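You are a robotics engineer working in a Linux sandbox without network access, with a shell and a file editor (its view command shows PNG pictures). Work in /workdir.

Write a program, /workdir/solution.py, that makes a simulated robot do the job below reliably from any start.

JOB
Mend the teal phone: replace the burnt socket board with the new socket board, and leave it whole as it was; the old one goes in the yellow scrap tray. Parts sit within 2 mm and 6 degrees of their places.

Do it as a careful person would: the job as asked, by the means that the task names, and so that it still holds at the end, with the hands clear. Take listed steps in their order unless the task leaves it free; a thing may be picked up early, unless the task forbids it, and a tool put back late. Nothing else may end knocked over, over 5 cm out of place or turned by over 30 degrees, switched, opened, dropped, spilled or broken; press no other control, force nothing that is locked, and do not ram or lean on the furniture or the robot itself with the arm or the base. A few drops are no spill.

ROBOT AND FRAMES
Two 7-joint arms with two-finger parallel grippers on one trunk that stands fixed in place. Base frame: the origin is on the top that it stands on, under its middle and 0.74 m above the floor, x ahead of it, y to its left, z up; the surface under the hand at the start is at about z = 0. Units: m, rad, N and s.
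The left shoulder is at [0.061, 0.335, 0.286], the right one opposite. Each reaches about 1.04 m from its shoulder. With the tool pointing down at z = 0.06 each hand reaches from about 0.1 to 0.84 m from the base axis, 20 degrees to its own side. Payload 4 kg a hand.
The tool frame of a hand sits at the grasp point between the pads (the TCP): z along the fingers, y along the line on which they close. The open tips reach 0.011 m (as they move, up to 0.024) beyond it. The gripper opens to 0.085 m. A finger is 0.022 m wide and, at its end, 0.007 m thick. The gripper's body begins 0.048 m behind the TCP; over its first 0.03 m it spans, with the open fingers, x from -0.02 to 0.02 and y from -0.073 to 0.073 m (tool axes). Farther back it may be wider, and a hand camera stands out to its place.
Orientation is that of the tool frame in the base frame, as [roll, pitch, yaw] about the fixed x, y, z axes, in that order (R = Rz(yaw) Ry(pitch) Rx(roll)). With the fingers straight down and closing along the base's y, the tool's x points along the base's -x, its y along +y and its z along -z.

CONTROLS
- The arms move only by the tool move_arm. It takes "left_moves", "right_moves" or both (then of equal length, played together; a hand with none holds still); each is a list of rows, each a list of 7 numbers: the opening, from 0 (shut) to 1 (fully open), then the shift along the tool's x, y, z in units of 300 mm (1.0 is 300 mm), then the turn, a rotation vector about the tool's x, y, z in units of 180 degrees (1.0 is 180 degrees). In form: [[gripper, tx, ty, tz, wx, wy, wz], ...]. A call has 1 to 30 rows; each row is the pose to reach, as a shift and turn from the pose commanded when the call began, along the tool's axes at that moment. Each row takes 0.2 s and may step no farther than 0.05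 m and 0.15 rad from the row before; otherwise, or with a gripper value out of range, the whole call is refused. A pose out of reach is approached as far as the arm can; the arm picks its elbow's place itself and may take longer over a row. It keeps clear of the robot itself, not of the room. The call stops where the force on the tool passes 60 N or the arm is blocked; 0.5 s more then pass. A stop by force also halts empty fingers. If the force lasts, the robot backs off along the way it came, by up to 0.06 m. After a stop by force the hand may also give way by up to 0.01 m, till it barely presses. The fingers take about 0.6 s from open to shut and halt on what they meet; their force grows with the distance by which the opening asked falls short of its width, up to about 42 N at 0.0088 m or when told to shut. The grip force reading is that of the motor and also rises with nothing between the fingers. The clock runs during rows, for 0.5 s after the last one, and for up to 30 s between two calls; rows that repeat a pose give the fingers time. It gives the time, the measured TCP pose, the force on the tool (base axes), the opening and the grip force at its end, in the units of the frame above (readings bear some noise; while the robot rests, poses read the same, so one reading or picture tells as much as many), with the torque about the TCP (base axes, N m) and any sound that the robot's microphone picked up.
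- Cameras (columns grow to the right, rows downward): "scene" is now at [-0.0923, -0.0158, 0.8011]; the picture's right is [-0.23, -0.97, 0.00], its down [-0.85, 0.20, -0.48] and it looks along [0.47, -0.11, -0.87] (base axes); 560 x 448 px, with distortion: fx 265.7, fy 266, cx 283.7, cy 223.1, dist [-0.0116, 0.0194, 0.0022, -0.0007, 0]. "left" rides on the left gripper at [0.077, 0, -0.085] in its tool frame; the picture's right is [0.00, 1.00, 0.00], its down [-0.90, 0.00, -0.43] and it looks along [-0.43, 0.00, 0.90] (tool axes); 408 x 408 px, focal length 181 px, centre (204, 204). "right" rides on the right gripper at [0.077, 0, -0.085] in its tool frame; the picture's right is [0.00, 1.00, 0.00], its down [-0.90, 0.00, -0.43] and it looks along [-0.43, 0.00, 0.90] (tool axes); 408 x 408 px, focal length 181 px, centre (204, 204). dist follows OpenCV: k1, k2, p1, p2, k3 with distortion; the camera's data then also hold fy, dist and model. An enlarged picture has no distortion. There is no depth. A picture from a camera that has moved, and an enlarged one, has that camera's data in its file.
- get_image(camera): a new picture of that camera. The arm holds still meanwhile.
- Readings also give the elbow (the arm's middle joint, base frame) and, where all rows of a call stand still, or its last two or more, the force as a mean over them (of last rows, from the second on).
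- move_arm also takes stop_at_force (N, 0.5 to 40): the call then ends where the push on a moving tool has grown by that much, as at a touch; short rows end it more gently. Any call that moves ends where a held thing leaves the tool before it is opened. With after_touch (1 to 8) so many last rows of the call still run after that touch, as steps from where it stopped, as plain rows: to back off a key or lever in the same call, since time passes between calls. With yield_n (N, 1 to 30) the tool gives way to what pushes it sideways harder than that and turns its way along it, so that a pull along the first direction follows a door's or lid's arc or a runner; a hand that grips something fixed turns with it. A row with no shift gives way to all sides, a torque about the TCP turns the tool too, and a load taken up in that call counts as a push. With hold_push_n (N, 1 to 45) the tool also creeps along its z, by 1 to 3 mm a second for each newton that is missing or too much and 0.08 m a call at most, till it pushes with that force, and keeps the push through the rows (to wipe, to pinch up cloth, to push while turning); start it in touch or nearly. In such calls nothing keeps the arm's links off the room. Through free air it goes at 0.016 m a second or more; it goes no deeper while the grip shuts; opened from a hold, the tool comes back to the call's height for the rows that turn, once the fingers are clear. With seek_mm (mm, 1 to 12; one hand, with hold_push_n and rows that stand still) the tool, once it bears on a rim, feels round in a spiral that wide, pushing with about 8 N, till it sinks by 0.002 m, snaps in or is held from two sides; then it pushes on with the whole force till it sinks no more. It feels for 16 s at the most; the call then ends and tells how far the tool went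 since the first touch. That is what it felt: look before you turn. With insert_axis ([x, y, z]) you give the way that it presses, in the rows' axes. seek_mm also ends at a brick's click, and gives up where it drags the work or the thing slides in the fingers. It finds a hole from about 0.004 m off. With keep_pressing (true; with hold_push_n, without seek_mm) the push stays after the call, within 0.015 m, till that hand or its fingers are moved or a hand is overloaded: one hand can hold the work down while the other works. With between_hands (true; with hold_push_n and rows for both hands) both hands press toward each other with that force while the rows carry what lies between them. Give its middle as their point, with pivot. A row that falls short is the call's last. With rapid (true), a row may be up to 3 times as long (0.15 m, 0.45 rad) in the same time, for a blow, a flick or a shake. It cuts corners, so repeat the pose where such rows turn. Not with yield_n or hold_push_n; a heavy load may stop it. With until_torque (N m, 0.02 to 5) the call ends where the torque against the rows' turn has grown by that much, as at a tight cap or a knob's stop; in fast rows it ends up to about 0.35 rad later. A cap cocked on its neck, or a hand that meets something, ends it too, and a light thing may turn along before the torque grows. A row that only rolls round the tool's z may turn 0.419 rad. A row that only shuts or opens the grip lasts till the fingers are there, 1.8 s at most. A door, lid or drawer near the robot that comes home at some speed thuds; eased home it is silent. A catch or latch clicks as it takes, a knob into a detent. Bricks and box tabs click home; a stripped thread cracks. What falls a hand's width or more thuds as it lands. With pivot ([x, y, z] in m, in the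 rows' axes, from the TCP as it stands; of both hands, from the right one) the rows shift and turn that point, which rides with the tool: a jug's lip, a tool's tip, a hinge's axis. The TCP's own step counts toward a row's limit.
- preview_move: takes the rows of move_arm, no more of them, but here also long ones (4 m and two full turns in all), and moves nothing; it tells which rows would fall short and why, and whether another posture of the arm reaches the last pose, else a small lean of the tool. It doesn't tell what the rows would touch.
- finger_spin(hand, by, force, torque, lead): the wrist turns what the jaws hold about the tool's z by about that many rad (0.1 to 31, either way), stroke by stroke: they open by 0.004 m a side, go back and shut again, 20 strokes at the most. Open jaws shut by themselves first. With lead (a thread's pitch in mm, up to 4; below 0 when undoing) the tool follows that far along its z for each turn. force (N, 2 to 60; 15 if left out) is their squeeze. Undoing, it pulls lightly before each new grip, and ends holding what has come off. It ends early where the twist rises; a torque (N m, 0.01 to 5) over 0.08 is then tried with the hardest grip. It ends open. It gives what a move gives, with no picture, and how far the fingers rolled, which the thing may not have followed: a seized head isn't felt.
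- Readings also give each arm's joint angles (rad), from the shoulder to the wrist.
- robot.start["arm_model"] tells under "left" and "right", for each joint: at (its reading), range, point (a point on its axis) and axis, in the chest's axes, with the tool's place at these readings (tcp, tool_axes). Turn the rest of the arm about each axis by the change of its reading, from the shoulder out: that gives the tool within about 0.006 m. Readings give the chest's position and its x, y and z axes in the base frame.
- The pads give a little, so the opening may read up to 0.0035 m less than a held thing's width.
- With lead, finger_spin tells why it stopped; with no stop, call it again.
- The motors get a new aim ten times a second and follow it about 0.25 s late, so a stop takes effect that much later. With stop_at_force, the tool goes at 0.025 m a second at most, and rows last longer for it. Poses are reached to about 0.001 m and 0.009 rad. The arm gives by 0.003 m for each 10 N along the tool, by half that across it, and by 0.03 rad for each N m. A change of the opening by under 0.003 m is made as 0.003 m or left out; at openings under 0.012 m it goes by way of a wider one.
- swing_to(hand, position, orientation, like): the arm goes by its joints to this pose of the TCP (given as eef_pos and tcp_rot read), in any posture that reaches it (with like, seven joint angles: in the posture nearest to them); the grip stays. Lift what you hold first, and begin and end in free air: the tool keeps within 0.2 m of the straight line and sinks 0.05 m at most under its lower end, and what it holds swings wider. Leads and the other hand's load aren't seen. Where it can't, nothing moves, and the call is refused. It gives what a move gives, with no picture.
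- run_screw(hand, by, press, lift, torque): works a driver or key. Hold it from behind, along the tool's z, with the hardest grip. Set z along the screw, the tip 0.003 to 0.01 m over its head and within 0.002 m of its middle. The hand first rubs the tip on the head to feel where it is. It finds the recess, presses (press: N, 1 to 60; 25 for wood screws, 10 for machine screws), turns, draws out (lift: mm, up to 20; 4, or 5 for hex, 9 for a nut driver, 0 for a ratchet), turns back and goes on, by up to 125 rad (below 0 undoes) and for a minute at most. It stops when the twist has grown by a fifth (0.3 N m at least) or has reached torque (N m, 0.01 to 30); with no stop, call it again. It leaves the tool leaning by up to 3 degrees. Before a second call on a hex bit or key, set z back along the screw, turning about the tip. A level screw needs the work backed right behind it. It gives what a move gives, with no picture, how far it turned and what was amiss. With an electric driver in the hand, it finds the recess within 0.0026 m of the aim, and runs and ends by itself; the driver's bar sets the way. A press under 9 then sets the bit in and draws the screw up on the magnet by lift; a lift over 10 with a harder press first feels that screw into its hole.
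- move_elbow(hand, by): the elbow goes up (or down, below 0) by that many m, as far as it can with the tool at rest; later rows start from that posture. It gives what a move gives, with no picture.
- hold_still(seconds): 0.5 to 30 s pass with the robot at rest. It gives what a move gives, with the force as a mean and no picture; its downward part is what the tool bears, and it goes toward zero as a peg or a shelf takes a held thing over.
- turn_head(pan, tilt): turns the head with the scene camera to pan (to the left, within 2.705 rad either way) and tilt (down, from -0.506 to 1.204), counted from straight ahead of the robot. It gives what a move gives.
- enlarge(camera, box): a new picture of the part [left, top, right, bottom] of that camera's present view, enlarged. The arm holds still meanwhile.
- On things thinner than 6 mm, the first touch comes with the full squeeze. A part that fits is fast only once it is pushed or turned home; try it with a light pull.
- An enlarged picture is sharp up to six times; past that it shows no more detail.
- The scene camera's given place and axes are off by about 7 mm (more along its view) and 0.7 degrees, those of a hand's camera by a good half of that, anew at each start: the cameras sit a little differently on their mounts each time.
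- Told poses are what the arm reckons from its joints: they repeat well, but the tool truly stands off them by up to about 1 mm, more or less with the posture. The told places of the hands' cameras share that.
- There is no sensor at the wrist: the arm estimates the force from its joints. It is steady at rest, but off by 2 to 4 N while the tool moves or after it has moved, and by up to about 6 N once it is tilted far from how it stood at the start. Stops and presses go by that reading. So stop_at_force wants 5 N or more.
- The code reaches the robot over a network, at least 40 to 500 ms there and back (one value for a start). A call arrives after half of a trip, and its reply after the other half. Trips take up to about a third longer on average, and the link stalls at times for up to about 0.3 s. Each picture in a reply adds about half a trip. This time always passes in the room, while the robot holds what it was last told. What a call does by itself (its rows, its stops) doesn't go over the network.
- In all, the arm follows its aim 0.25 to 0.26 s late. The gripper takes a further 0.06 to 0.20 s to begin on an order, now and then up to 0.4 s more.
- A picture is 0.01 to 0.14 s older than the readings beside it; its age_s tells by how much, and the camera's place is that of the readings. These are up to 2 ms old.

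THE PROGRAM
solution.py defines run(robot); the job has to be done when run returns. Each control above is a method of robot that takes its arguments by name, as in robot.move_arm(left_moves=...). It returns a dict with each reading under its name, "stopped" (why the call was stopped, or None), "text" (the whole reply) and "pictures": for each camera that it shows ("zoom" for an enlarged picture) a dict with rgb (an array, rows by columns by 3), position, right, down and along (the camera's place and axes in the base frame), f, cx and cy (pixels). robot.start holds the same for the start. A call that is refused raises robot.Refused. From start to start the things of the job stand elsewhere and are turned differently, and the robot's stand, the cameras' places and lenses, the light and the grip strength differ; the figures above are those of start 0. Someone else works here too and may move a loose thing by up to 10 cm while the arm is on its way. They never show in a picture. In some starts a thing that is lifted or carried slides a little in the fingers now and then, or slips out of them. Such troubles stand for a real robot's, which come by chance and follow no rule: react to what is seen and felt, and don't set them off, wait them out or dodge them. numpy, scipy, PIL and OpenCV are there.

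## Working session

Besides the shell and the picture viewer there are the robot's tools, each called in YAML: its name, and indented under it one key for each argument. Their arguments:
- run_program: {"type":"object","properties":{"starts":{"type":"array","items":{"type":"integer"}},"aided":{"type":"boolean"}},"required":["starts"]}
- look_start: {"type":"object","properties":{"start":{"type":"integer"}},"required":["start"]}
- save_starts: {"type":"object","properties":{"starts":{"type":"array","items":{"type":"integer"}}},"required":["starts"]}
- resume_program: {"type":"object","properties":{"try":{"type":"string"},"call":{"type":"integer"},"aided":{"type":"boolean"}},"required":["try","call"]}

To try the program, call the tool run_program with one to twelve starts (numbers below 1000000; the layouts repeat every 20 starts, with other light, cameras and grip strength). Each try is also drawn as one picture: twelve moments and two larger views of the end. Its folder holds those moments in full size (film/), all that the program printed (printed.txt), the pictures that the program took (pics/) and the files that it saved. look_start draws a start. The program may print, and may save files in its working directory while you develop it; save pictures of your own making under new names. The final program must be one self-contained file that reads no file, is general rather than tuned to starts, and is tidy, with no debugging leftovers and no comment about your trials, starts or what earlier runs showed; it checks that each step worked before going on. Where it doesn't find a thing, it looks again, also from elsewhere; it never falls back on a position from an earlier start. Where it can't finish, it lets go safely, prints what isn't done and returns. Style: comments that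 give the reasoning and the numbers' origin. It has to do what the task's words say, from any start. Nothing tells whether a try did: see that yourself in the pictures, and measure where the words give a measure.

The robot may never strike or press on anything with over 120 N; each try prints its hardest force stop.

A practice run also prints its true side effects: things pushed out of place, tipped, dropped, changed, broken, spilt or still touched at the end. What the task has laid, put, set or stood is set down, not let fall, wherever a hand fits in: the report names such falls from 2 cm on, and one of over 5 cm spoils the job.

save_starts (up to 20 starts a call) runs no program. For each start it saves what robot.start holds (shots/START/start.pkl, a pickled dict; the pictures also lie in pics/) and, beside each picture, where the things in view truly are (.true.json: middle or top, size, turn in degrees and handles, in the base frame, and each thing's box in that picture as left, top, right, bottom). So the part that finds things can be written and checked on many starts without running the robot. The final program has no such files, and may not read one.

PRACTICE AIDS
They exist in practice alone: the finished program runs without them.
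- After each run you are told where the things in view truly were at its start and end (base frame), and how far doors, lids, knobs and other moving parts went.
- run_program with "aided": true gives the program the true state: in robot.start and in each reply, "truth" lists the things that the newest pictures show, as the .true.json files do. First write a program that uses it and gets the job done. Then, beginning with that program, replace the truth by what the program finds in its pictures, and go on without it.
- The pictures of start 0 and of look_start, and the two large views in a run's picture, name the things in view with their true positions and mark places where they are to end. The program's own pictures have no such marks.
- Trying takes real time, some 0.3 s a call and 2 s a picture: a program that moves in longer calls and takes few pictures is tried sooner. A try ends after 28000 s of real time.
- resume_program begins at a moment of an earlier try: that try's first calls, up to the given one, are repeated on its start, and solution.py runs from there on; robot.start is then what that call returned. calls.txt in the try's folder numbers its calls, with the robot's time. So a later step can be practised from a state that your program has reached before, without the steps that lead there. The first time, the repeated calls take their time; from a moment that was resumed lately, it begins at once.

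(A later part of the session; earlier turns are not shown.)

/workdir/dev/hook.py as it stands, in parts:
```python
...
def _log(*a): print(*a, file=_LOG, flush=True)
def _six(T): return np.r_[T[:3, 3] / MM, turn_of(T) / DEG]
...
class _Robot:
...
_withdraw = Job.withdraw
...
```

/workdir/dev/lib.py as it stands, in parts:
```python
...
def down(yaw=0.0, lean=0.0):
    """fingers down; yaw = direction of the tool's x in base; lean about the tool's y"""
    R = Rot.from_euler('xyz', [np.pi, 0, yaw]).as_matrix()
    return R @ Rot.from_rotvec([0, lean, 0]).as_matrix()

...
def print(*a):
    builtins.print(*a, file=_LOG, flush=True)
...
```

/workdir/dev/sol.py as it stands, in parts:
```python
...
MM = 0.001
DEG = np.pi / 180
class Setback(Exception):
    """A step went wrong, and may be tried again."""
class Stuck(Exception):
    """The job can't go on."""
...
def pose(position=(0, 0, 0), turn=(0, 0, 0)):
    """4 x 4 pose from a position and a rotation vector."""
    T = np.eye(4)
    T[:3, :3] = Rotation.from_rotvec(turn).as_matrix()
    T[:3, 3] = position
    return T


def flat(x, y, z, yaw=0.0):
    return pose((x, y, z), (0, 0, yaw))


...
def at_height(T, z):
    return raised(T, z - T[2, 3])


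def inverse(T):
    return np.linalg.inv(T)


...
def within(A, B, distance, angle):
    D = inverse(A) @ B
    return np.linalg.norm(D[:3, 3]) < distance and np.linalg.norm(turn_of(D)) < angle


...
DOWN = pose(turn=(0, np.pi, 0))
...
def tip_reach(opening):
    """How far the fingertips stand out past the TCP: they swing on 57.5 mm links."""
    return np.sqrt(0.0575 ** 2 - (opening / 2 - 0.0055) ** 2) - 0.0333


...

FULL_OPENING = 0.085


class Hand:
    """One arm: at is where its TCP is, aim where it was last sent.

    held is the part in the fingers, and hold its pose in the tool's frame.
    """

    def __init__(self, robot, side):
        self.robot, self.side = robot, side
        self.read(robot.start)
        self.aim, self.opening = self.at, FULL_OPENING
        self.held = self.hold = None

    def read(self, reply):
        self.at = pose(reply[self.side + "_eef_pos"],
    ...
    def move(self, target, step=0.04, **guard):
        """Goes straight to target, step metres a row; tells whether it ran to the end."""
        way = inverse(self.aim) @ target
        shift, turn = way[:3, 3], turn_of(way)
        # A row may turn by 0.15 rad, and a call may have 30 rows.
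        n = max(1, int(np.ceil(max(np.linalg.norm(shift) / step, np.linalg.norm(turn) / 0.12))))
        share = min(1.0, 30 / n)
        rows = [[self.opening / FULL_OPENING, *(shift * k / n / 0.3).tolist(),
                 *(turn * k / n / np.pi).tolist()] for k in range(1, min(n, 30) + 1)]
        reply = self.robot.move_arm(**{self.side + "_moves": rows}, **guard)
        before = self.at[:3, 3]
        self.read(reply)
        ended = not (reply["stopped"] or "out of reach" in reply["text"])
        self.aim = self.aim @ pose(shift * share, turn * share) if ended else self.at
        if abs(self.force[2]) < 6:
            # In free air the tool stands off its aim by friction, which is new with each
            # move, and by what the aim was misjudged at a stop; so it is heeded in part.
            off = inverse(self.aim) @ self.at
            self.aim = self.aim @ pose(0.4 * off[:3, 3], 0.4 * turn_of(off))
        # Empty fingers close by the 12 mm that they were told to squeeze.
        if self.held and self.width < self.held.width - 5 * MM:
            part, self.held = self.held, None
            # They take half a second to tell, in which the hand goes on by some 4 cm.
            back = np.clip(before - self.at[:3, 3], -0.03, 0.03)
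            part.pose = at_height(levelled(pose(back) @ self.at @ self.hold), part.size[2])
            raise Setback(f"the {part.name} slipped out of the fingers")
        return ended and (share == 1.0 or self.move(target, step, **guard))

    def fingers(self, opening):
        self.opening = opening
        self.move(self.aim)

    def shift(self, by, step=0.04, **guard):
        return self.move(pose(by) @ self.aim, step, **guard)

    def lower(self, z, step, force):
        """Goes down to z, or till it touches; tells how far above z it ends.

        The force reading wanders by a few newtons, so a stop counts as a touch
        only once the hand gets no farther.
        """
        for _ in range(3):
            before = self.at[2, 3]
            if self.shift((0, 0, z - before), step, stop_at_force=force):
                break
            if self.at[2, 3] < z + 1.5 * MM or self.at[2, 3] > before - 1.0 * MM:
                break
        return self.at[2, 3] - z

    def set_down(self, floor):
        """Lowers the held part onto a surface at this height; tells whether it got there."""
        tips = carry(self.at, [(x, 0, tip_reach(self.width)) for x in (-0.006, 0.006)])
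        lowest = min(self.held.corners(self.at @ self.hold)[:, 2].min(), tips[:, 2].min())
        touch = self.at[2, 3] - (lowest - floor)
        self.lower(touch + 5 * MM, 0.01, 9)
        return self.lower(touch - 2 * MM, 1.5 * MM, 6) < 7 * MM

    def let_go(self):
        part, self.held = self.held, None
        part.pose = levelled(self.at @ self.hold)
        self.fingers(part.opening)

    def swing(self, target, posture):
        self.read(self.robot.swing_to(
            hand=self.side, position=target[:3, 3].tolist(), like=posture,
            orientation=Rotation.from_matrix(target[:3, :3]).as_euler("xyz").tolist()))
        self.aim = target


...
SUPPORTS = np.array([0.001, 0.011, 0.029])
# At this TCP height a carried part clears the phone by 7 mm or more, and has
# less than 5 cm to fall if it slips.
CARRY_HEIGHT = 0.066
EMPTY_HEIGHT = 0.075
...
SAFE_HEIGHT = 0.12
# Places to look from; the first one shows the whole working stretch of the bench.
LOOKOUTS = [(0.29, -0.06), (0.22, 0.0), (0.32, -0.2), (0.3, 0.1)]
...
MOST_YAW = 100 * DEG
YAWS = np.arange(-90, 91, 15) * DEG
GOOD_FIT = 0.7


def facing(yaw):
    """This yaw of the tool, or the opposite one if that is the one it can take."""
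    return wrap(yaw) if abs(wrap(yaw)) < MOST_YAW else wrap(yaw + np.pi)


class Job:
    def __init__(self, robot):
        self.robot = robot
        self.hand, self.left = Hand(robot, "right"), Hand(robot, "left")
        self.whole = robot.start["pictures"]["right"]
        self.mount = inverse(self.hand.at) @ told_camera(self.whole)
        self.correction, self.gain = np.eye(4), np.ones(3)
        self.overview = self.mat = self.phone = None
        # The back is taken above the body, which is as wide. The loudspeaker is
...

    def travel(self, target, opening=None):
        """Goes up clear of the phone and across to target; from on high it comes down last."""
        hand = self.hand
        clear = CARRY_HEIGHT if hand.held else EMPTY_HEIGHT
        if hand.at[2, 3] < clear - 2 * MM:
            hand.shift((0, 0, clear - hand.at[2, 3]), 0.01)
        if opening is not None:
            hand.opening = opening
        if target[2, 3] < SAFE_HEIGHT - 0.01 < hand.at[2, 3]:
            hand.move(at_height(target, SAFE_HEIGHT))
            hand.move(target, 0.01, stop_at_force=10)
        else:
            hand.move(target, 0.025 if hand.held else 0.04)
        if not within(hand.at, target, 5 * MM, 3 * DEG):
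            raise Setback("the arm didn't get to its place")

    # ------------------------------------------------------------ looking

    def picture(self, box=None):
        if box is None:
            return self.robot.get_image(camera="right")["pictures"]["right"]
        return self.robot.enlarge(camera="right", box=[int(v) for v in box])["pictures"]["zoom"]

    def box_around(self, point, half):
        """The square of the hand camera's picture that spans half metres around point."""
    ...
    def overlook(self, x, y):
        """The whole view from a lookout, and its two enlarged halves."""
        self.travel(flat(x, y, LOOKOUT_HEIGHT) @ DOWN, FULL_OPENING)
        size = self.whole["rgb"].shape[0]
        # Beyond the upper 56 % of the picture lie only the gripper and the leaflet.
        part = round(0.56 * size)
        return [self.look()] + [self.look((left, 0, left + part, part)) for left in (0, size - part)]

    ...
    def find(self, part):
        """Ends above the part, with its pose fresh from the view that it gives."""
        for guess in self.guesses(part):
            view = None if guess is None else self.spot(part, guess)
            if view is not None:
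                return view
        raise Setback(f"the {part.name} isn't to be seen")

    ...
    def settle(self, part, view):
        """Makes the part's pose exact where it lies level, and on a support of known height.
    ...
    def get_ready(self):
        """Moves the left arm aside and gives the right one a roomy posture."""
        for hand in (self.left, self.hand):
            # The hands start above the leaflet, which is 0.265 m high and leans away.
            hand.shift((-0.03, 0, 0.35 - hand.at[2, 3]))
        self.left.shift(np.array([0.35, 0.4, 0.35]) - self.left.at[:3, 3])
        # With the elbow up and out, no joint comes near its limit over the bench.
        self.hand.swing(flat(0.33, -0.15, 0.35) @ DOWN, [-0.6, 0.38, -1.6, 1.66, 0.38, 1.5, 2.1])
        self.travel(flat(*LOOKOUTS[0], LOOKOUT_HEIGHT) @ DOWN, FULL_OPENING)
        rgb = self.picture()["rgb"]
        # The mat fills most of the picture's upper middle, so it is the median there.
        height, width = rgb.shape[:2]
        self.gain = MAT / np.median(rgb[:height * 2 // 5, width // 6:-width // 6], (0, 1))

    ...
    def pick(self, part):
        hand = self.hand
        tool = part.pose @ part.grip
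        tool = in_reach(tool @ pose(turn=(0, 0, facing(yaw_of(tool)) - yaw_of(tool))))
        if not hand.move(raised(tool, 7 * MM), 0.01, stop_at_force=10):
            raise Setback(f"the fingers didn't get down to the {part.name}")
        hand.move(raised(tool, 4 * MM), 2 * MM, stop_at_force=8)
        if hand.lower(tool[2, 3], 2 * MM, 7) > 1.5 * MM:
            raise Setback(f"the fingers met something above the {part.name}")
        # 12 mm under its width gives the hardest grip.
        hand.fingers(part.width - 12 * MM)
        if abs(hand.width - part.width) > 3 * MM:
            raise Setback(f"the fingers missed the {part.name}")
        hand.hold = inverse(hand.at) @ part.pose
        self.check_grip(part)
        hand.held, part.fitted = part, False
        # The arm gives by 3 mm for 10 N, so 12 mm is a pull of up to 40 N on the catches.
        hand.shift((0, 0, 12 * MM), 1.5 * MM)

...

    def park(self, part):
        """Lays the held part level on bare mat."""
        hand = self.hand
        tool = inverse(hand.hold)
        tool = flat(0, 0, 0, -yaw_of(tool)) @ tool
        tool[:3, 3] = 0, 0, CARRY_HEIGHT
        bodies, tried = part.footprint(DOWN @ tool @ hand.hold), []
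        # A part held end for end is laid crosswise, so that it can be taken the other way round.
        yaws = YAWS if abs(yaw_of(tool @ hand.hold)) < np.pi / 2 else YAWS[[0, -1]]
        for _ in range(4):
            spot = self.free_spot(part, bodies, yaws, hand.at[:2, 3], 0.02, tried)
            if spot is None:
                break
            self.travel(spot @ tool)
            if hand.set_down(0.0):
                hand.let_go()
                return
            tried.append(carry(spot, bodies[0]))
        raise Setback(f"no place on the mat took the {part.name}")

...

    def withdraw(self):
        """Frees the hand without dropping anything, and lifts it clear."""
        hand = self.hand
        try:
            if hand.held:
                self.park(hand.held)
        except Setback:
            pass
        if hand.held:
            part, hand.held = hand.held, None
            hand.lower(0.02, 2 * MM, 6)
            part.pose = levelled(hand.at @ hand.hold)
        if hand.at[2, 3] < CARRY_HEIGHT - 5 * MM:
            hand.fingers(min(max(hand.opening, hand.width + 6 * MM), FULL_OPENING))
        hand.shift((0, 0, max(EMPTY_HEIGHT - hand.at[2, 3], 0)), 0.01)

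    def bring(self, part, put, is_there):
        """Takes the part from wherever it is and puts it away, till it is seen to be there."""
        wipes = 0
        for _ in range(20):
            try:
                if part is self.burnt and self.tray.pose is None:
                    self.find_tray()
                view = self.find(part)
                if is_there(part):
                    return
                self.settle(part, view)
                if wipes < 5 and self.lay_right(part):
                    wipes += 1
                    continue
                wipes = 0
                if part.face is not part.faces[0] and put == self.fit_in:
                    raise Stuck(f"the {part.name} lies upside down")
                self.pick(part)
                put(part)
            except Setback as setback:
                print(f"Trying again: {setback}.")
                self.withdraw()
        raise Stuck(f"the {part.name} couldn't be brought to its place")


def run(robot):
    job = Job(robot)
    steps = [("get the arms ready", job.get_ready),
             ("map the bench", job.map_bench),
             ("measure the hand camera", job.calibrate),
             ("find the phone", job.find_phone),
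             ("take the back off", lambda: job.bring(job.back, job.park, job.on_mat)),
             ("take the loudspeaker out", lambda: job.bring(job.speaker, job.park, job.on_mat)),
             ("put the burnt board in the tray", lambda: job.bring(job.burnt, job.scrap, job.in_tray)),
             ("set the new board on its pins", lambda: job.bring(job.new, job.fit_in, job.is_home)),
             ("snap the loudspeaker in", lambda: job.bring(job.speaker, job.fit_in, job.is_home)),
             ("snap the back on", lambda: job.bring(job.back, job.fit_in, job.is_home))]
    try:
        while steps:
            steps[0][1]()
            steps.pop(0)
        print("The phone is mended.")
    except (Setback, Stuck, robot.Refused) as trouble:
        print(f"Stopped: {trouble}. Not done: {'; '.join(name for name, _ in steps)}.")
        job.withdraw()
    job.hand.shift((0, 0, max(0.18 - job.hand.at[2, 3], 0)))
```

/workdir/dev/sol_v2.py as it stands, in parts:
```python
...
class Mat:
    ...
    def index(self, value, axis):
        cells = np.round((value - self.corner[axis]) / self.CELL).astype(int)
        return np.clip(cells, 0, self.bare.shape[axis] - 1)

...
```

```bash
cd /workdir && python3 - <<'E'
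import re
s=open('dev/sol.py').read()
def rep(a,b,n=1):
    global s
    assert s.count(a)==n,(s.count(a),a)
    s=s.replace(a,b)
# travel -> Hand
a=s.index("    def travel(self, target, opening=None):"); b=s.index("    # ------------------------------------------------------------ looking")
s=s[:a]+s[b:]
rep("    def lower(self, z, step, force):",'''    def travel(self, target, opening=None):
        """Goes up clear of the phone and across to target; from on high it comes down last."""
        clear = CARRY_HEIGHT if self.held else EMPTY_HEIGHT
        if self.at[2, 3] < clear - 2 * MM:
            self.shift((0, 0, clear - self.at[2, 3]), 0.01)
        if opening is not None:
            self.opening = opening
        if target[2, 3] < SAFE_HEIGHT - 0.01 < self.at[2, 3]:
            self.move(at_height(target, SAFE_HEIGHT))
            self.move(target, 0.01, stop_at_force=10)
        else:
            self.move(target, 0.025 if self.held else 0.04)
        if not within(self.at, target, 5 * MM, 3 * DEG):
            raise Setback("the arm didn't get to its place")

    def lower(self, z, step, force):''')
a=s.index("class Job:")
s=s[:a]+s[a:].replace("self.travel(","self.hand.travel(")
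a=s.index("# At this TCP height a carried part"); b=s.index("# Places to look from;")
heights=s[a:b]; s=s[:a]+s[b:]
rep("FULL_OPENING = 0.085\n","FULL_OPENING = 0.085\n"+heights)
rep("""        self.held = self.hold = None

    def read""","""        self.held = self.hold = self.gripped = None

    def read""")
rep("""    held is the part in the fingers, and hold its pose in the tool's frame.
""","""    held is the part in the fingers, hold its pose in the tool's frame, and
    gripped the width at which the fingers met it.
""")
rep("self.width < self.held.width - 5 * MM","self.width < self.gripped - 5 * MM")
rep("    def set_down(self, floor):",'''    def squeeze(self, width):
        """Shuts the fingers on something this wide; tells whether they met it."""
        # 12 mm under its width gives the hardest grip.
        self.fingers(width - 12 * MM)
        self.gripped = self.width
        return abs(self.width - width) < 3 * MM

    def set_down(self, floor):''')
rep("""        # 12 mm under its width gives the hardest grip.
        hand.fingers(part.width - 12 * MM)
        if abs(hand.width - part.width) > 3 * MM:
""","""        if not hand.squeeze(part.width):
""")
rep("""GOOD_FIT = 0.7
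""","""GOOD_FIT = 0.7
# Poses above the leaflets, with joint angles from the arm model that keep the
# elbow up and out and every joint 0.4 rad from its limits.
RIGHT_READY = flat(0.33, -0.15, 0.35) @ DOWN, [-0.6, 0.38, -1.6, 1.66, 0.38, 1.5, 2.1]
LEFT_READY = flat(0.33, 0.15, 0.35) @ DOWN, [0.08, 0.05, -0.53, 1.67, 0.03, 1.42, 2.53]
LEFT_ASIDE = flat(0.35, 0.4, 0.35) @ DOWN
# To pass a part over, the hands point at each other and close crosswise.
CROSSWISE = np.array([1, -1, 0]) * np.pi / np.sqrt(2)
RIGHT_MEETS = (flat(0.32, -0.28, 0.33, -85 * DEG) @ pose(turn=(0, 110 * DEG, 0)) @ DOWN,
               [-1.4, 1.38, -1.1, 2.07, -0.54, 1.29, 2.26])
LEFT_MEETS = RIGHT_MEETS[0] @ pose((0, 0, 0.12), CROSSWISE), [-0.24, 0.65, -1.45, 2.13, 0.08, -0.19, 2.19]
""")
rep("""        self.left.shift(np.array([0.35, 0.4, 0.35]) - self.left.at[:3, 3])
        # With the elbow up and out, no joint comes near its limit over the bench.
        self.hand.swing(flat(0.33, -0.15, 0.35) @ DOWN, [-0.6, 0.38, -1.6, 1.66, 0.38, 1.5, 2.1])
""","""        self.left.move(LEFT_ASIDE)
        self.hand.swing(*RIGHT_READY)
""")
rep('''    def park(self, part):
        """Lays the held part level on bare mat."""
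        hand = self.hand
''','''    def park(self, part):
        """Lays the held part level on bare mat."""
        hand = self.left if self.left.held else self.hand
''')
rep("< np.pi / 2 else YAWS[[0, -1]]","< MOST_YAW else YAWS[[0, -1]]")
rep("self.hand.travel(spot @ tool)","hand.travel(spot @ tool)")
rep('''    def withdraw(self):
        """Frees the hand without dropping anything, and lifts it clear."""
        hand = self.hand
''','''    def turn_over(self, part):
        """Passes the held part to the left hand, which takes its other side and lays it down."""
        right, left = self.hand, self.left
        right.travel(RIGHT_READY[0])
        right.swing(*RIGHT_MEETS)
        left.fingers(part.size[0] + 14 * MM)
        left.swing(*LEFT_MEETS)
        # Each arm may be 1 mm off, so the left fingertips go 3 mm past the part.
        tool = right.at @ pose(right.hold[:3, 3] + (0, 0, tip_reach(part.size[0]) - 3 * MM), CROSSWISE)
        left.move(tool @ pose((0, 0, -0.02)), 0.02)
        left.move(tool, 3 * MM, stop_at_force=12)
        if left.squeeze(part.size[0]):
            upright = right.at @ right.hold @ pose((0, 0, -part.size[2]), (0, np.pi, 0))
            right.let_go()
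            left.held, left.hold, part.face = part, inverse(left.at) @ upright, part.faces[0]
        empty = right if left.held else left
        empty.move(empty.aim @ pose((0, 0, -0.08)), 0.02)
        left.swing(*LEFT_READY)
        self.withdraw(left)
        left.move(LEFT_READY[0])
        left.move(LEFT_ASIDE)
        right.swing(*RIGHT_READY)
        self.withdraw(right)

    def withdraw(self, hand):
        """Frees the hand without dropping anything, and lifts it clear."""
''')
rep("""                if part.face is not part.faces[0] and put == self.fit_in:
                    raise Stuck(f"the {part.name} lies upside down")
                self.pick(part)
                put(part)
""","""                self.pick(part)
                if put == self.fit_in and part.face is not part.faces[0]:
                    self.turn_over(part)
                else:
                    put(part)
""")
rep("                self.withdraw()\n","                self.withdraw(self.hand)\n")
rep("job.withdraw()","job.withdraw(job.hand)")
open('dev/sol.py','w').write(s)
h=open('dev/hook.py').read()
h=h.replace("""def withdraw(self):
    _log('!!!!', _sys.exc_info()[1]); _withdraw(self)""","""def withdraw(self, hand):
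    _log('!!!!', _sys.exc_info()[1] or 'TURN OVER'); _withdraw(self, hand)""")
open('dev/hook.py','w').write(h)
E
cat > dev/e_flip.py <<'E'

# ==== experiment: turn a part upside down once, before it is fitted
_bring = Job.bring
def bring(self, part, put, is_there):
    if put == self.fit_in and part is not self.back:
        view = self.find(part); self.settle(part, view); self.pick(part); self.turn_over(part)
        _log('==== FLIPPED', part.name)
    _bring(self, part, put, is_there)
Job.bring = bring
E
cat dev/sol.py dev/hook.py dev/e_flip.py > solution.py; python3 -c "import ast;ast.parse(open('solution.py').read())"; grep -n "self.travel\|hand.travel" dev/sol.py | wc -l
```

```text
10
```

run_program:
  starts: [0,5]
  aided: true

```text
start 0: the program ran to its end; ended at 114 s after 90 calls; force stops 0; side effects: none; picture: runs/025_start0/film.png
truly, at the start (base frame, m): new socket board middle [0.163, 0.103, 0.015], turned -63.0 degrees; teal phone back middle [0.274, -0.04, 0.031], turned -90.0 degrees; yellow scrap tray top [0.305, -0.197, 0.004], turned -84.0 degrees; pencil middle [0.599, 0.236, 0.089], turned -9.0 degrees; pen middle [0.613, 0.208, 0.075], turned 49.0 degrees; leaflet middle [0.512, -0.064, 0.133], turned -78.0 degrees; blue metal sleeve middle [0.381, 0.285, 0.043], turned -90.0 degrees; pen middle [0.639, 0.204, 0.075], turned 111.0 degrees; purple round cell middle [0.304, 0.241, 0.037], turned -90.0 degrees; marker pen middle [0.627, 0.247, 0.072], turned 37.0 degrees; pencil middle [0.662, 0.225, 0.089], turned 170.0 degrees; pen middle [0.649, 0.252, 0.075], turned -132.0 degrees; purple round cell middle [0.304, 0.273, 0.037], turned -90.0 degrees; pot of pens middle [0.63, 0.231, 0.049], turned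 -70.0 degrees; purple round cell middle [0.304, 0.305, 0.037], turned -90.0 degrees; yellow scrap tray middle [0.305, -0.197, 0.011], turned -84.0 degrees
truly, at the end (base frame, m): new socket board middle [0.399, -0.292, 0.002], turned -90.0 degrees; loudspeaker module middle [0.151, -0.041, 0.003], turned -90.0 degrees; teal phone back middle [0.292, 0.087, 0.004], turned -99.0 degrees; burnt socket board middle [0.308, -0.202, 0.006], turned -84.0 degrees; yellow scrap tray top [0.305, -0.197, 0.004], turned -84.0 degrees; yellow scrap tray middle [0.305, -0.197, 0.011], turned -84.0 degrees; leaflet middle [0.512, -0.064, 0.133], turned -78.0 degrees; purple round cell middle [0.304, 0.369, 0.037], turned -90.0 degrees; purple round cell middle [0.304, 0.337, 0.037], turned -90.0 degrees; blue metal sleeve middle [0.381, 0.285, 0.043], turned -90.0 degrees; purple round cell middle [0.304, 0.305, 0.037], turned -90.0 degrees; purple round cell middle [0.304, 0.273, 0.037], turned -90.0 degrees; leaflet middle [0.548, 0.5, 0.133], turned -90.0 degrees; purple round cell middle [0.304, 0.241, 0.037], turned -90.0 degrees; black cell holder middle [0.304, 0.305, 0.008], turned -90.0 degrees; white cell spacer middle [0.234, 0.325, 0.011], turned -90.0 degrees
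Trying again: the phone back slipped out of the fingers.
Stopped: it found no way there; nothing moved. Not done: set the new board on its pins; snap the loudspeaker in; snap the back on.

start 5: the program ran to its end; ended at 123 s after 93 calls; force stops 0; side effects: none; picture: runs/025_start5/film.png
truly, at the start (base frame, m): new socket board middle [0.178, 0.097, 0.015], turned -105.0 degrees; teal phone back middle [0.274, -0.04, 0.031], turned -90.0 degrees; yellow scrap tray top [0.287, -0.18, 0.004], turned -65.0 degrees; leaflet middle [0.485, -0.099, 0.133], turned -92.0 degrees; pencil middle [0.599, 0.236, 0.089], turned -9.0 degrees; pen middle [0.613, 0.208, 0.075], turned 49.0 degrees; pen middle [0.639, 0.204, 0.075], turned 111.0 degrees; blue metal sleeve middle [0.381, 0.285, 0.043], turned -90.0 degrees; purple round cell middle [0.304, 0.241, 0.037], turned -90.0 degrees; marker pen middle [0.627, 0.247, 0.072], turned 37.0 degrees; pencil middle [0.662, 0.225, 0.089], turned 170.0 degrees; pen middle [0.649, 0.252, 0.075], turned -132.0 degrees; yellow scrap tray middle [0.287, -0.18, 0.011], turned -65.0 degrees; purple round cell middle [0.304, 0.273, 0.037], turned -90.0 degrees; pot of pens middle [0.63, 0.231, 0.049], turned -70.0 degrees; purple round cell middle [0.304, 0.305, 0.037], turned -90.0 degrees
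truly, at the end (base frame, m): new socket board middle [0.331, -0.297, 0.002], turned -90.0 degrees; loudspeaker module middle [0.149, -0.04, 0.003], turned -90.0 degrees; teal phone back middle [0.296, 0.076, 0.004], turned -90.0 degrees; burnt socket board middle [0.286, -0.179, 0.006], turned -64.0 degrees; yellow scrap tray top [0.287, -0.18, 0.004], turned -65.0 degrees; yellow scrap tray middle [0.287, -0.18, 0.011], turned -65.0 degrees; leaflet middle [0.485, -0.099, 0.133], turned -92.0 degrees; purple round cell middle [0.304, 0.369, 0.037], turned -90.0 degrees; purple round cell middle [0.304, 0.337, 0.037], turned -90.0 degrees; blue metal sleeve middle [0.381, 0.285, 0.043], turned -90.0 degrees; purple round cell middle [0.304, 0.305, 0.037], turned -90.0 degrees; purple round cell middle [0.304, 0.273, 0.037], turned -90.0 degrees; leaflet middle [0.548, 0.5, 0.133], turned -90.0 degrees; purple round cell middle [0.304, 0.241, 0.037], turned -90.0 degrees; black cell holder middle [0.304, 0.305, 0.008], turned -90.0 degrees; white cell spacer middle [0.234, 0.325, 0.011], turned -90.0 degrees
Stopped: it found no way there; nothing moved. Not done: set the new board on its pins; snap the loudspeaker in; snap the back on.
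```

```bash
cd /workdir && grep -v 'truth\|search\| fit ' runs/025_start5/log.txt | tail -16 | cut -c1-250; tail -14 runs/025_start5/calls.txt | cut -c1-200
```

```text
79 t98 fingers<squeeze<pick [179.2  96.8  35.2] [  0.2  -0.  -15.4] F [ 1.5 -2.6  1.1] w40.0 g34
80 PIC check_grip<check_grip<pick [153, 184, 265, 296]
    hold off nominal [ 0.05  0.13  0.43 -0.54  1.65  0.69]
81 t101 pick<bring<run [179.4  96.7  47.3] [  0.2  -0.  -15.4] F [ 1.6 -1.7  0.1] w40.0 g35
82 t102 travel<turn_over<bring [179.3  96.9  66.1] [  0.2  -0.  -15.4] F [ 1.3 -0.6  1.1] w40.0 g35
83 t106 travel<turn_over<bring [ 331.2 -149.8  350.5] [ 0.  -0.1 -0.1] F [ 0.9 -2.4  0.6] w40.0 g35
!!!! it found no way there; nothing moved
84 t109 travel<park<withdraw [ 331.5 -296.9  120.1] [ 0.4 -1.3  0.4] F [ 2.  -4.2  3.5] w40.0 g35
85 t112 travel<park<withdraw [ 330.9 -297.5   66.1] [ 0.3 -1.7 -0.1] F [ 0.8 -0.7  3.9] w40.0 g35
86 t114 lower<set_down<park [ 330.9 -297.8   27.3] [ 0.4 -1.7 -0.1] F [ 2.9 -2.9  2.3] w40.0 g34
87 t116 lower<set_down<park [ 331.  -297.9   23.1] [ 0.3 -1.7 -0.1] F [ 0.4 -3.4  4.3] w40.0 g35 stopped in row 5 (right hand): the force on the tool changed by as much as was asked; the commanded pose now lies on the row's line, as far along as the 
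88 t117 lower<set_down<park [ 331.  -297.9   23.1] [ 0.3 -1.7 -0.1] F [ 1.1 -1.6  2.5] w40.0 g35 stopped in row 2 (right hand): the force on the tool changed by as much as was asked; the commanded pose now lies on the row's line, as far along as the 
89 t118 fingers<let_go<park [ 330.1 -297.1   23. ] [ 0.3 -1.7 -0.1] F [ 1.4 -1.5  2. ] w48.1 g0
90 t120 fingers<withdraw<withdraw [ 330.1 -297.1   23. ] [ 0.3 -1.7 -0.1] F [ 1.6 -1.4  2.1] w54.0 g0
91 t121 withdraw<withdraw<run [ 330.1 -297.6   75.6] [ 0.2 -1.8 -0.1] F [ 1.6 -2.8  0.2] w54.0 g0
92 t122 run<run<<module> [ 330.  -298.8  179. ] [ 0.3 -1.7 -0.1] F [ 2.2 -3.5  0.8] w54.0 g0
79 98.1 s move_arm
80 98.2 s enlarge
81 100.7 s move_arm
82 101.7 s move_arm
83 105.7 s move_arm
84 108.8 s move_arm
85 111.6 s move_arm
86 113.7 s move_arm
87 115.5 s move_arm
88 116.7 s move_arm
89 118.5 s move_arm
90 119.5 s move_arm
91 121.3 s move_arm
92 122.5 s move_arm
```

```bash
cd /workdir && cat > dev/e_meet.py <<'E'

def run(robot):
    r = _Robot(robot); j = Job(r); R, L = j.hand, j.left
    for hand in (L, R): hand.shift((-0.03, 0, 0.35 - hand.at[2, 3]))
    L.move(LEFT_ASIDE); R.swing(*RIGHT_READY)
    def show(t):
        q = robot.hold_still(seconds=0.5)
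        print(t, 'R', q['right_joint angles'], q['right_elbow'], 'L', q['left_joint angles'], q['left_elbow'])
    show('ready')
    print(R.move(RIGHT_MEETS[0]), _six(inverse(RIGHT_MEETS[0]) @ R.at)); show('R meets')
    print(L.move(LEFT_MEETS[0]), _six(inverse(LEFT_MEETS[0]) @ L.at)); show('L meets')
    R.fingers(0.04); L.fingers(0.028)
    t = RIGHT_MEETS[0] @ pose((0, 0, 0.04), CROSSWISE)
    print(L.move(t, 0.01, stop_at_force=12), _six(inverse(t) @ L.at)); show('met')
    robot.get_image(camera='left'); robot.get_image(camera='right'); robot.get_image(camera='scene')
    print(L.move(LEFT_MEETS[0]), L.move(LEFT_READY[0])); show('L ready')
    print(L.move(flat(0.3, 0.1, 0.075) @ DOWN)); show('L down')
    print(L.move(LEFT_READY[0]), L.move(LEFT_ASIDE)); show('L aside')
    print(R.move(RIGHT_READY[0])); show('R ready')
    R.swing(*RIGHT_READY); show('swung')
E
cat dev/sol.py dev/hook.py dev/e_meet.py > solution.py
```

```text
(no output)
```

run_program:
  starts: [5]
  aided: true

```text
start 5: the program ran to its end; ended at 51 s after 28 calls; force stops 0; side effects: none; picture: runs/026_start5/film.png
truly, at the start (base frame, m): new socket board middle [0.178, 0.097, 0.015], turned -105.0 degrees; teal phone back middle [0.274, -0.04, 0.031], turned -90.0 degrees; yellow scrap tray top [0.287, -0.18, 0.004], turned -65.0 degrees; leaflet middle [0.485, -0.099, 0.133], turned -92.0 degrees; pencil middle [0.599, 0.236, 0.089], turned -9.0 degrees; pen middle [0.613, 0.208, 0.075], turned 49.0 degrees; pen middle [0.639, 0.204, 0.075], turned 111.0 degrees; blue metal sleeve middle [0.381, 0.285, 0.043], turned -90.0 degrees; purple round cell middle [0.304, 0.241, 0.037], turned -90.0 degrees; marker pen middle [0.627, 0.247, 0.072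], turned 37.0 degrees; pencil middle [0.662, 0.225, 0.089], turned 170.0 degrees; pen middle [0.649, 0.252, 0.075], turned -132.0 degrees; yellow scrap tray middle [0.287, -0.18, 0.011], turned -65.0 degrees; purple round cell middle [0.304, 0.273, 0.037], turned -90.0 degrees; pot of pens middle [0.63, 0.231, 0.049], turned -70.0 degrees; purple round cell middle [0.304, 0.305, 0.037], turned -90.0 degrees
truly, at the end (base frame, m): new socket board middle [0.178, 0.097, 0.015], turned -105.0 degrees; teal phone back middle [0.274, -0.04, 0.031], turned -90.0 degrees; yellow scrap tray top [0.287, -0.18, 0.004], turned -65.0 degrees; leaflet middle [0.485, -0.099, 0.133], turned -92.0 degrees; purple round cell middle [0.304, 0.369, 0.037], turned -90.0 degrees; purple round cell middle [0.304, 0.337, 0.037], turned -90.0 degrees; blue metal sleeve middle [0.381, 0.285, 0.043], turned -90.0 degrees; purple round cell middle [0.304, 0.305, 0.037], turned -90.0 degrees; purple round cell middle [0.304, 0.273, 0.037], turned -90.0 degrees; leaflet middle [0.548, 0.5, 0.133], turned -90.0 degrees; yellow scrap tray middle [0.287, -0.18, 0.011], turned -65.0 degrees; purple round cell middle [0.304, 0.241, 0.037], turned -90.0 degrees; black cell holder middle [0.304, 0.305, 0.008], turned -90.0 degrees; white cell spacer middle [0.234, 0.325, 0.011], turned -90.0 degrees; steel assembly stand middle [0.264, 0.5, 0.009], turned -90.0 degrees; pencil middle [0.599, 0.236, 0.089], turned -9.0 degrees
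ready R [-0.593, 0.384, -1.609, 1.66, 0.384, 1.504, 2.098] [0.1788, -0.4251, 0.678] L [-1.386, 0.635, -1.941, 1.721, 0.59, 1.662, 2.571] [0.0911, 0.5729, 0.628]
True [ 0.52  0.06 -0.25 -0.03 -0.02 -0.01]
R meets R [-1.449, 1.525, -1.255, 2.072, -0.414, 1.197, 2.07] [0.102, -0.7478, 0.311] L [-1.386, 0.635, -1.941, 1.721, 0.59, 1.662, 2.569] [0.0911, 0.5729, 0.628]
True [-0.09  0.73  0.74 -0.01  0.16  0.18]
L meets R [-1.447, 1.525, -1.255, 2.072, -0.414, 1.197, 2.07] [0.102, -0.7478, 0.311] L [-0.234, 0.651, -1.443, 2.126, 0.119, -0.19, 2.161] [0.301, 0.3988, 0.624]
True [ 0.24  0.41  0.28 -0.01 -0.18 -0.07]
met R [-1.447, 1.525, -1.255, 2.072, -0.414, 1.197, 2.07] [0.102, -0.7478, 0.311] L [0.099, 0.691, -1.192, 2.002, 0.035, -0.281, 2.225] [0.323, 0.3129, 0.6141]
True True
L ready R [-1.447, 1.525, -1.255, 2.072, -0.414, 1.197, 2.07] [0.102, -0.7478, 0.311] L [-0.606, 0.298, -1.511, 1.658, 0.295, 1.468, 2.211] [0.1499, 0.406, 0.69]
True
L down R [-1.447, 1.525, -1.255, 2.072, -0.414, 1.197, 2.07] [0.102, -0.7478, 0.311] L [0.134, 0.651, -0.883, 2.176, 0.819, 0.696, 1.55] [0.31, 0.3041, 0.6231]
True True
L aside R [-1.447, 1.525, -1.255, 2.072, -0.414, 1.197, 2.07] [0.102, -0.7478, 0.311] L [-1.384, 0.637, -1.941, 1.723, 0.592, 1.665, 2.567] [0.0918, 0.574, 0.6278]
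True
R ready R [-0.599, 0.396, -1.627, 1.662, 0.393, 1.506, 2.084] [0.1831, -0.4282, 0.6761] L [-1.384, 0.637, -1.941, 1.723, 0.592, 1.665, 2.567] [0.0918, 0.574, 0.6278]
swung R [-0.6, 0.384, -1.613, 1.662, 0.38, 1.501, 2.1] [0.1779, -0.4249, 0.6779] L [-1.384, 0.637, -1.941, 1.723, 0.592, 1.665, 2.567] [0.0918, 0.574, 0.6278]
```

```bash
cd /workdir && python3 - <<'E'
s=open('dev/sol.py').read()
def rep(a,b,n=1):
    global s
    assert s.count(a)==n,(s.count(a),a)
    s=s.replace(a,b)
a=s.index("# Poses above the leaflets, with"); b=s.index("def facing(yaw)")
s=s[:a]+'''# Poses above the leaflets, which are 0.265 m high.
RIGHT_READY, LEFT_READY = flat(0.33, -0.15, 0.35) @ DOWN, flat(0.33, 0.15, 0.35) @ DOWN
LEFT_ASIDE = flat(0.35, 0.4, 0.35) @ DOWN
# The right hand offers a part here; by the arm model, both arms then keep their
# elbows clear of the bench and every joint 0.4 rad from its limits.
OFFER = flat(0.32, -0.28, 0.33, -85 * DEG) @ pose(turn=(0, 110 * DEG, 0)) @ DOWN


'''+s[b:]
rep("""        self.hand.swing(*RIGHT_READY)
""","""        # With the elbow up and out, no joint comes near its limit over the bench.
        self.hand.swing(RIGHT_READY, [-0.6, 0.38, -1.6, 1.66, 0.38, 1.5, 2.1])
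""")
rep("            # The hands start above the leaflet, which is 0.265 m high and leans away.\n","            # The hands start just above a leaflet, which leans away from them.\n")
a=s.index("    def turn_over(self, part):"); b=s.index("    def withdraw(self, hand):")
s=s[:a]+'''    def turn_over(self, part):
        """Passes the held part to the left hand, which takes its other side and lays it down."""
        right, left = self.hand, self.left
        right.travel(RIGHT_READY)
        right.move(OFFER)
        # The hands point at each other and close crosswise. Each arm may be 1 mm
        # off, so the left fingertips go 3 mm past the part.
        width = part.size[0]
        tool = right.at @ pose(right.hold[:3, 3] + (0, 0, tip_reach(width) - 3 * MM),
                               np.array([1, -1, 0]) * np.pi / np.sqrt(2))
        clear = tool @ pose((0, 0, -0.08))
        left.travel(clear, width + 14 * MM)
        try:
            left.move(tool @ pose((0, 0, -0.015)), 0.02)
            left.move(tool, 3 * MM, stop_at_force=12)
            if left.squeeze(width):
                upright = right.at @ right.hold @ pose((0, 0, -part.size[2]), (0, np.pi, 0))
                right.let_go()
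                left.held, left.hold, part.face = part, inverse(left.at) @ upright, part.faces[0]
            else:
                left.fingers(width + 14 * MM)
            left.move(clear, 0.02)
            left.move(LEFT_READY)
            self.withdraw(left)
        finally:
            left.move(LEFT_READY)
            left.move(LEFT_ASIDE)
            right.move(RIGHT_READY)
        self.withdraw(right)

'''+s[b:]
open('dev/sol.py','w').write(s)
E
cat dev/sol.py dev/hook.py dev/e_flip.py > solution.py
```

```text
(no output)
```

run_program:
  starts: [5,2]
  aided: true

```text
start 5: the program ran to its end; ended at 594 s after 356 calls; force stops 0; side effects: none; picture: runs/027_start5/film.png
truly, at the start (base frame, m): new socket board middle [0.178, 0.097, 0.015], turned -105.0 degrees; teal phone back middle [0.274, -0.04, 0.031], turned -90.0 degrees; yellow scrap tray top [0.287, -0.18, 0.004], turned -65.0 degrees; leaflet middle [0.485, -0.099, 0.133], turned -92.0 degrees; pencil middle [0.599, 0.236, 0.089], turned -9.0 degrees; pen middle [0.613, 0.208, 0.075], turned 49.0 degrees; pen middle [0.639, 0.204, 0.075], turned 111.0 degrees; blue metal sleeve middle [0.381, 0.285, 0.043], turned -90.0 degrees; purple round cell middle [0.304, 0.241, 0.037], turned -90.0 degrees; marker pen middle [0.627, 0.247, 0.072], turned 37.0 degrees; pencil middle [0.662, 0.225, 0.089], turned 170.0 degrees; pen middle [0.649, 0.252, 0.075], turned -132.0 degrees; yellow scrap tray middle [0.287, -0.18, 0.011], turned -65.0 degrees; purple round cell middle [0.304, 0.273, 0.037], turned -90.0 degrees; pot of pens middle [0.63, 0.231, 0.049], turned -70.0 degrees; purple round cell middle [0.304, 0.305, 0.037], turned -90.0 degrees
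truly, at the end (base frame, m): teal phone back middle [0.274, -0.04, 0.031], turned -90.0 degrees; burnt socket board middle [0.288, -0.177, 0.006], turned -64.0 degrees; yellow scrap tray top [0.287, -0.18, 0.004], turned -65.0 degrees; yellow scrap tray middle [0.287, -0.18, 0.011], turned -65.0 degrees; leaflet middle [0.485, -0.099, 0.133], turned -92.0 degrees; small parts board middle [0.178, 0.097, 0.007], turned -105.0 degrees; orange dust cap middle [0.234, 0.22, 0.005], turned -90.0 degrees; purple round cell middle [0.304, 0.241, 0.037], turned -90.0 degrees; purple round cell middle [0.304, 0.369, 0.037], turned -90.0 degrees; purple round cell middle [0.304, 0.337, 0.037], turned -90.0 degrees; orange dust cap middle [0.179, 0.22, 0.005], turned -90.0 degrees; blue metal sleeve middle [0.381, 0.285, 0.043], turned -90.0 degrees; purple round cell middle [0.304, 0.305, 0.037], turned -90.0 degrees; purple round cell middle [0.304, 0.273, 0.037], turned -90.0 degrees; leaflet middle [0.548, 0.5, 0.133], turned -90.0 degrees; black cell holder middle [0.304, 0.305, 0.008], turned -90.0 degrees
The phone is mended.

start 2: the program ran to its end; ended at 341 s after 236 calls; force stops 0; side effects: none; picture: runs/027_start2/film.png
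truly, at the start (base frame, m): new socket board middle [0.192, -0.1, 0.015], turned -119.0 degrees; teal phone back middle [0.324, -0.14, 0.031], turned -90.0 degrees; yellow scrap tray top [0.36, -0.313, 0.004], turned -73.0 degrees; yellow scrap tray middle [0.36, -0.313, 0.011], turned -73.0 degrees; leaflet middle [0.588, -0.251, 0.133], turned -96.0 degrees; pencil middle [0.649, 0.136, 0.089], turned -9.0 degrees; pen middle [0.663, 0.108, 0.075], turned 49.0 degrees; purple round cell middle [0.354, 0.141, 0.037], turned -90.0 degrees; blue metal sleeve middle [0.431, 0.185, 0.043], turned -90.0 degrees; pen middle [0.689, 0.104, 0.075], turned 111.0 degrees; purple round cell middle [0.354, 0.173, 0.037], turned -90.0 degrees; pencil middle [0.712, 0.125, 0.089], turned 170.0 degrees; marker pen middle [0.677, 0.147, 0.072], turned 37.0 degrees; purple round cell middle [0.354, 0.205, 0.037], turned -90.0 degrees; pot of pens middle [0.68, 0.131, 0.049], turned -70.0 degrees; orange dust cap middle [0.284, 0.12, 0.005], turned -90.0 degrees
truly, at the end (base frame, m): teal phone back middle [0.324, -0.14, 0.031], turned -90.0 degrees; burnt socket board middle [0.37, -0.32, 0.006], turned -75.0 degrees; yellow scrap tray top [0.36, -0.313, 0.004], turned -73.0 degrees; small parts board middle [0.192, -0.1, 0.007], turned -119.0 degrees; yellow scrap tray middle [0.36, -0.313, 0.011], turned -73.0 degrees; leaflet middle [0.588, -0.251, 0.133], turned -96.0 degrees; orange dust cap middle [0.284, 0.12, 0.005], turned -90.0 degrees; purple round cell middle [0.354, 0.141, 0.037], turned -90.0 degrees; orange dust cap middle [0.229, 0.12, 0.005], turned -90.0 degrees; purple round cell middle [0.354, 0.269, 0.037], turned -90.0 degrees; steel assembly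 stand middle [0.314, 0.4, 0.009], turned -90.0 degrees; purple round cell middle [0.354, 0.173, 0.037], turned -90.0 degrees; purple round cell middle [0.354, 0.237, 0.037], turned -90.0 degrees; leaflet middle [0.598, 0.4, 0.133], turned -90.0 degrees; blue metal sleeve middle [0.431, 0.185, 0.043], turned -90.0 degrees; purple round cell middle [0.354, 0.205, 0.037], turned -90.0 degrees
Trying again: the burnt board slipped out of the fingers.
The phone is mended.
```

```bash
cd /workdir && for s in 5 2; do echo "== $s"; grep '!!!!\|====\|RECOG\|squeeze<turn_over' runs/027_start$s/log.txt | sed 's/ left \[.*//' | cut -c1-170; done; grep -v 'search\| fit ' runs/027_start2/log.txt | grep -A48 -m1 'travel<turn_over' | grep -v 'truth [^nl]' | sed 's/ left \[[^]]*\] \[[^]]*\]/ L/' | cut -c1-170
```

```text
== 5
86 t117 fingers<squeeze<turn_over [ 318.1 -242.7  344.3] [-69.8  -2.5   4.5] F [ 2.2 -3.1  1.9] w13.5 g34
!!!! TURN OVER
!!!! TURN OVER
==== FLIPPED new board
    RECOG new board 1 [ 311.5   159.52    1.28   -2.64    1.62 -179.81]
!!!! WIPE new board [311.12 159.58   2.87   0.01  -0.   179.68] start [311.12 159.58] way [ 48.65 -11.53] 0.0
    RECOG new board 1 [356.37 149.93   2.42   5.1   -1.1  179.28]
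135 t215 fingers<squeeze<turn_over [ 318.3 -242.   343.5] [-70.6  -3.2   4.1] F [ 2.5 -2.9  4.6] w13.5 g35
!!!! TURN OVER
!!!! TURN OVER
    RECOG new board 0 [310.68 159.7    2.48  -4.04   1.19  -1.24]
!!!! WIPE new board [310.77 159.51   2.96  -0.     0.     0.16] start [310.77 159.51] way [ 13.23 -13.51] 0.0
199 t327 fingers<squeeze<turn_over [ 317.1 -244.7  344.3] [-69.8  -3.1   4.6] F [ 1.7 -2.   3.2] w30.5 g35
!!!! TURN OVER
!!!! TURN OVER
==== FLIPPED loudspeaker
    RECOG loudspeaker 1 [310.04 161.25   4.6   -0.34   1.97  -0.07]
!!!! WIPE loudspeaker [309.23 161.18   5.78  -0.     0.01  -0.03] start [309.23 161.18] way [ 48.83 -10.76] 0.0
!!!! WIPE loudspeaker [326.81 158.54   5.82  -0.     0.    -0.28] start [326.81 158.54] way [33.19 -8.54] 0.0
!!!! WIPE loudspeaker [346.15 154.25   5.78  -0.     0.01  -0.21] start [346.15 154.25] way [13.85 -4.25] 0.0
!!!! WIPE loudspeaker [354.61 151.43   5.84  -0.     0.    -0.29] start [354.61 151.43] way [ 5.39 -1.43] 0.0
267 t461 fingers<squeeze<turn_over [ 317.  -243.9  345.4] [-69.8  -3.2   4.3] F [ 2.  -1.3  2.3] w30.5 g35
!!!! TURN OVER
!!!! TURN OVER
!!!! WIPE loudspeaker [311.07 159.66   6.03  -0.    -0.    -0.04] start [311.07 159.66] way [48.93 -9.66] 0.0
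    RECOG loudspeaker 0 [358.97 149.53   6.88  -0.43   0.33  -0.11]
== 2
!!!! the burnt board slipped out of the fingers
!!!! WIPE burnt board [ 266.87 -140.07    3.5    -0.49   -4.01   -0.11] start [ 232.56 -140.11] way [-20.    -0.02] 0.0
    RECOG burnt board 0 [ 269.77 -142.55   34.61   -0.9   -23.16    0.16]
110 t162 fingers<squeeze<turn_over [ 316.  -228.5  347.8] [-70.   -2.8   4.6] F [ 1.5  2.5 -2.6] w1.6 g0
!!!! TURN OVER
!!!! TURN OVER
==== FLIPPED new board
160 t242 fingers<squeeze<turn_over [ 315.7 -229.1  348.4] [-69.4  -2.5   4.1] F [ 2.   3.3 -3.1] w18.4 g0
!!!! TURN OVER
!!!! TURN OVER
==== FLIPPED loudspeaker
104 t145 travel<turn_over<bring [191.2 -99.9  66.1] [ -0.2   0.1 -29.2] F [-0.7  0.3 -0.1] w40.0 g0
105 t148 travel<turn_over<bring [ 330.1 -149.9  350.3] [ 0.1 -0.  -0. ] F [-0.8  0.4 -0.6] w40.0 g30
106 t152 turn_over<bring<run [ 320.3 -279.8  331. ] [ 79.3  86.7 -55.8] F [-1.4  1.8 -1.5] w40.0 g30
107 t157 travel<turn_over<bring [ 311.  -167.7  370.9] [-69.9  -2.6   4.3] F [ 1.2  1.4 -2.2] w27.5 g0 L
108 t159 turn_over<bring<run [ 316.  -228.   348.8] [-70.2  -3.1   4.4] F [ 2.6  2.7 -0.8] w27.5 g0 L
109 t161 turn_over<bring<run [ 315.3 -229.1  347.8] [-70.   -2.8   4.6] F [ 2.1  2.4 -3.3] w27.5 g0 L left hand out of reach, approached as far as the arm can: row 2 (row
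110 t162 fingers<squeeze<turn_over [ 316.  -228.5  347.8] [-70.   -2.8   4.6] F [ 1.5  2.5 -2.6] w1.6 g0 L
111 t163 fingers<turn_over<bring [ 316.  -228.5  347.8] [-70.   -2.8   4.6] F [ 1.7  2.7 -2.5] w28.4 g0 L
112 t164 turn_over<bring<run [ 311.4 -168.1  372.3] [-70.   -2.9   4.7] F [ 1.1  2.2 -2. ] w28.4 g0 L
113 t167 turn_over<bring<run [331.4 149.9 351.2] [-0.1 -0.2 -0.3] F [-1.5  0.8 -0.6] w28.4 g0 L
!!!! TURN OVER
114 t168 withdraw<withdraw<turn_over [331.1 149.6 351.3] [ 0.1 -0.2 -0.3] F [-1.6  0.6 -0.3] w28.4 g0 L
115 t169 turn_over<bring<run [331.1 149.5 350.4] [ 0.  -0.2 -0.3] F [-1.4  0.1 -0.8] w28.4 g0 L
116 t172 turn_over<bring<run [349.8 399.5 349.6] [0.2 0.  0.1] F [-1.5  0.5 -1.3] w28.4 g0 L
117 t176 turn_over<bring<run [ 330.  -149.4  349.3] [-0.3 -0.   0. ] F [0.6 0.4 1.1] w40.0 g29
!!!! TURN OVER
118 t178 travel<park<withdraw [ 451.8 -121.3  119.2] [ 0.4 -1.3 -0.1] F [-0.9 -0.3  0.8] w40.0 g30
119 t181 travel<park<withdraw [ 452.2 -122.1   65.8] [ 0.3 -1.2 -0.1] F [ 0.7  0.3 -0.6] w40.0 g30
120 t183 lower<set_down<park [ 452.3 -122.5   27.5] [ 0.3 -1.2 -0.1] F [0.3 0.4 0.9] w40.0 g30
121 t185 lower<set_down<park [ 452.6 -122.2   23.2] [ 0.2 -1.2 -0.2] F [-0.1  0.1  5.4] w40.0 g30
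122 t186 fingers<let_go<park [ 452.5 -122.3   23.1] [ 0.3 -1.2 -0.2] F [0.4 0.5 0.2] w48.1 g0
123 t187 fingers<withdraw<withdraw [ 452.5 -122.3   23.1] [ 0.3 -1.2 -0.2] F [0.4 0.5 0.2] w54.0 g0
124 t189 withdraw<withdraw<turn_over [ 452.4 -121.6   72.9] [ 0.4 -1.2 -0.2] F [-0.1  0.4 -0.6] w54.0 g0
==== FLIPPED new board
125 t190 travel<spot<find [ 452.7 -122.8   75. ] [ 0.3 -1.2 -0.2] F [-0.4  0.6 -0.2] w54.0 g0
126 t191 travel<spot<find [ 452.6 -122.3   74. ] [0.3 0.  0.2] F [0.2 0.2 0.3] w48.1 g0
127 PIC spot<find<bring [159, 165, 247, 253]
      truth new socket board [0.453, -0.123, 0.002] -90.0 0
128 t194 pick<bring<bring [ 452.8 -121.9   29.4] [ 0.2  0.1 -0.3] F [-0.5  0.3  0.1] w48.1 g0
129 t195 pick<bring<bring [ 452.8 -122.2   26.7] [ 0.2 -0.  -0.3] F [ 0.1  0.  -0.6] w48.1 g0
130 t196 lower<pick<bring [ 453.1 -122.3   21.7] [ 0.2 -0.  -0.3] F [-0.7  0.1  0.7] w48.1 g0
131 t197 fingers<squeeze<pick [ 453.2 -122.    22.9] [ 0.2 -0.  -0.3] F [0.  0.6 2.2] w40.0 g30
132 PIC check_grip<check_grip<pick [144, 180, 262, 298]
      truth new socket board [0.453, -0.122, 0.002] -90.0 0
    hold off nominal [ 0.12 -0.15 -0.16 -0.1   1.69 -0.14]
133 t200 pick<bring<bring [ 453.  -122.1   34.5] [ 0.2 -0.  -0.3] F [-0.1  0.2 -0.1] w40.0 g30
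134 t201 travel<insert<fit_in [ 453.4 -122.6   66.1] [ 0.2 -0.  -0.4] F [ 0.6  0.2 -0.2] w40.0 g30
135 t203 travel<insert<fit_in [ 272.5 -141.    65.5] [-0.2 -0.   0.1] F [ 0.1 -0.7  0.1] w40.0 g30
136 t204 insert<fit_in<bring [ 272.5 -139.4   60.3] [-0.2 -0.   0.2] F [ 0.  -1.2  0.6] w40.0 g30
137 PIC check_grip<check_grip<insert [144, 180, 262, 298]
      truth new socket board [0.272, -0.14, 0.039] -90.0 0
```

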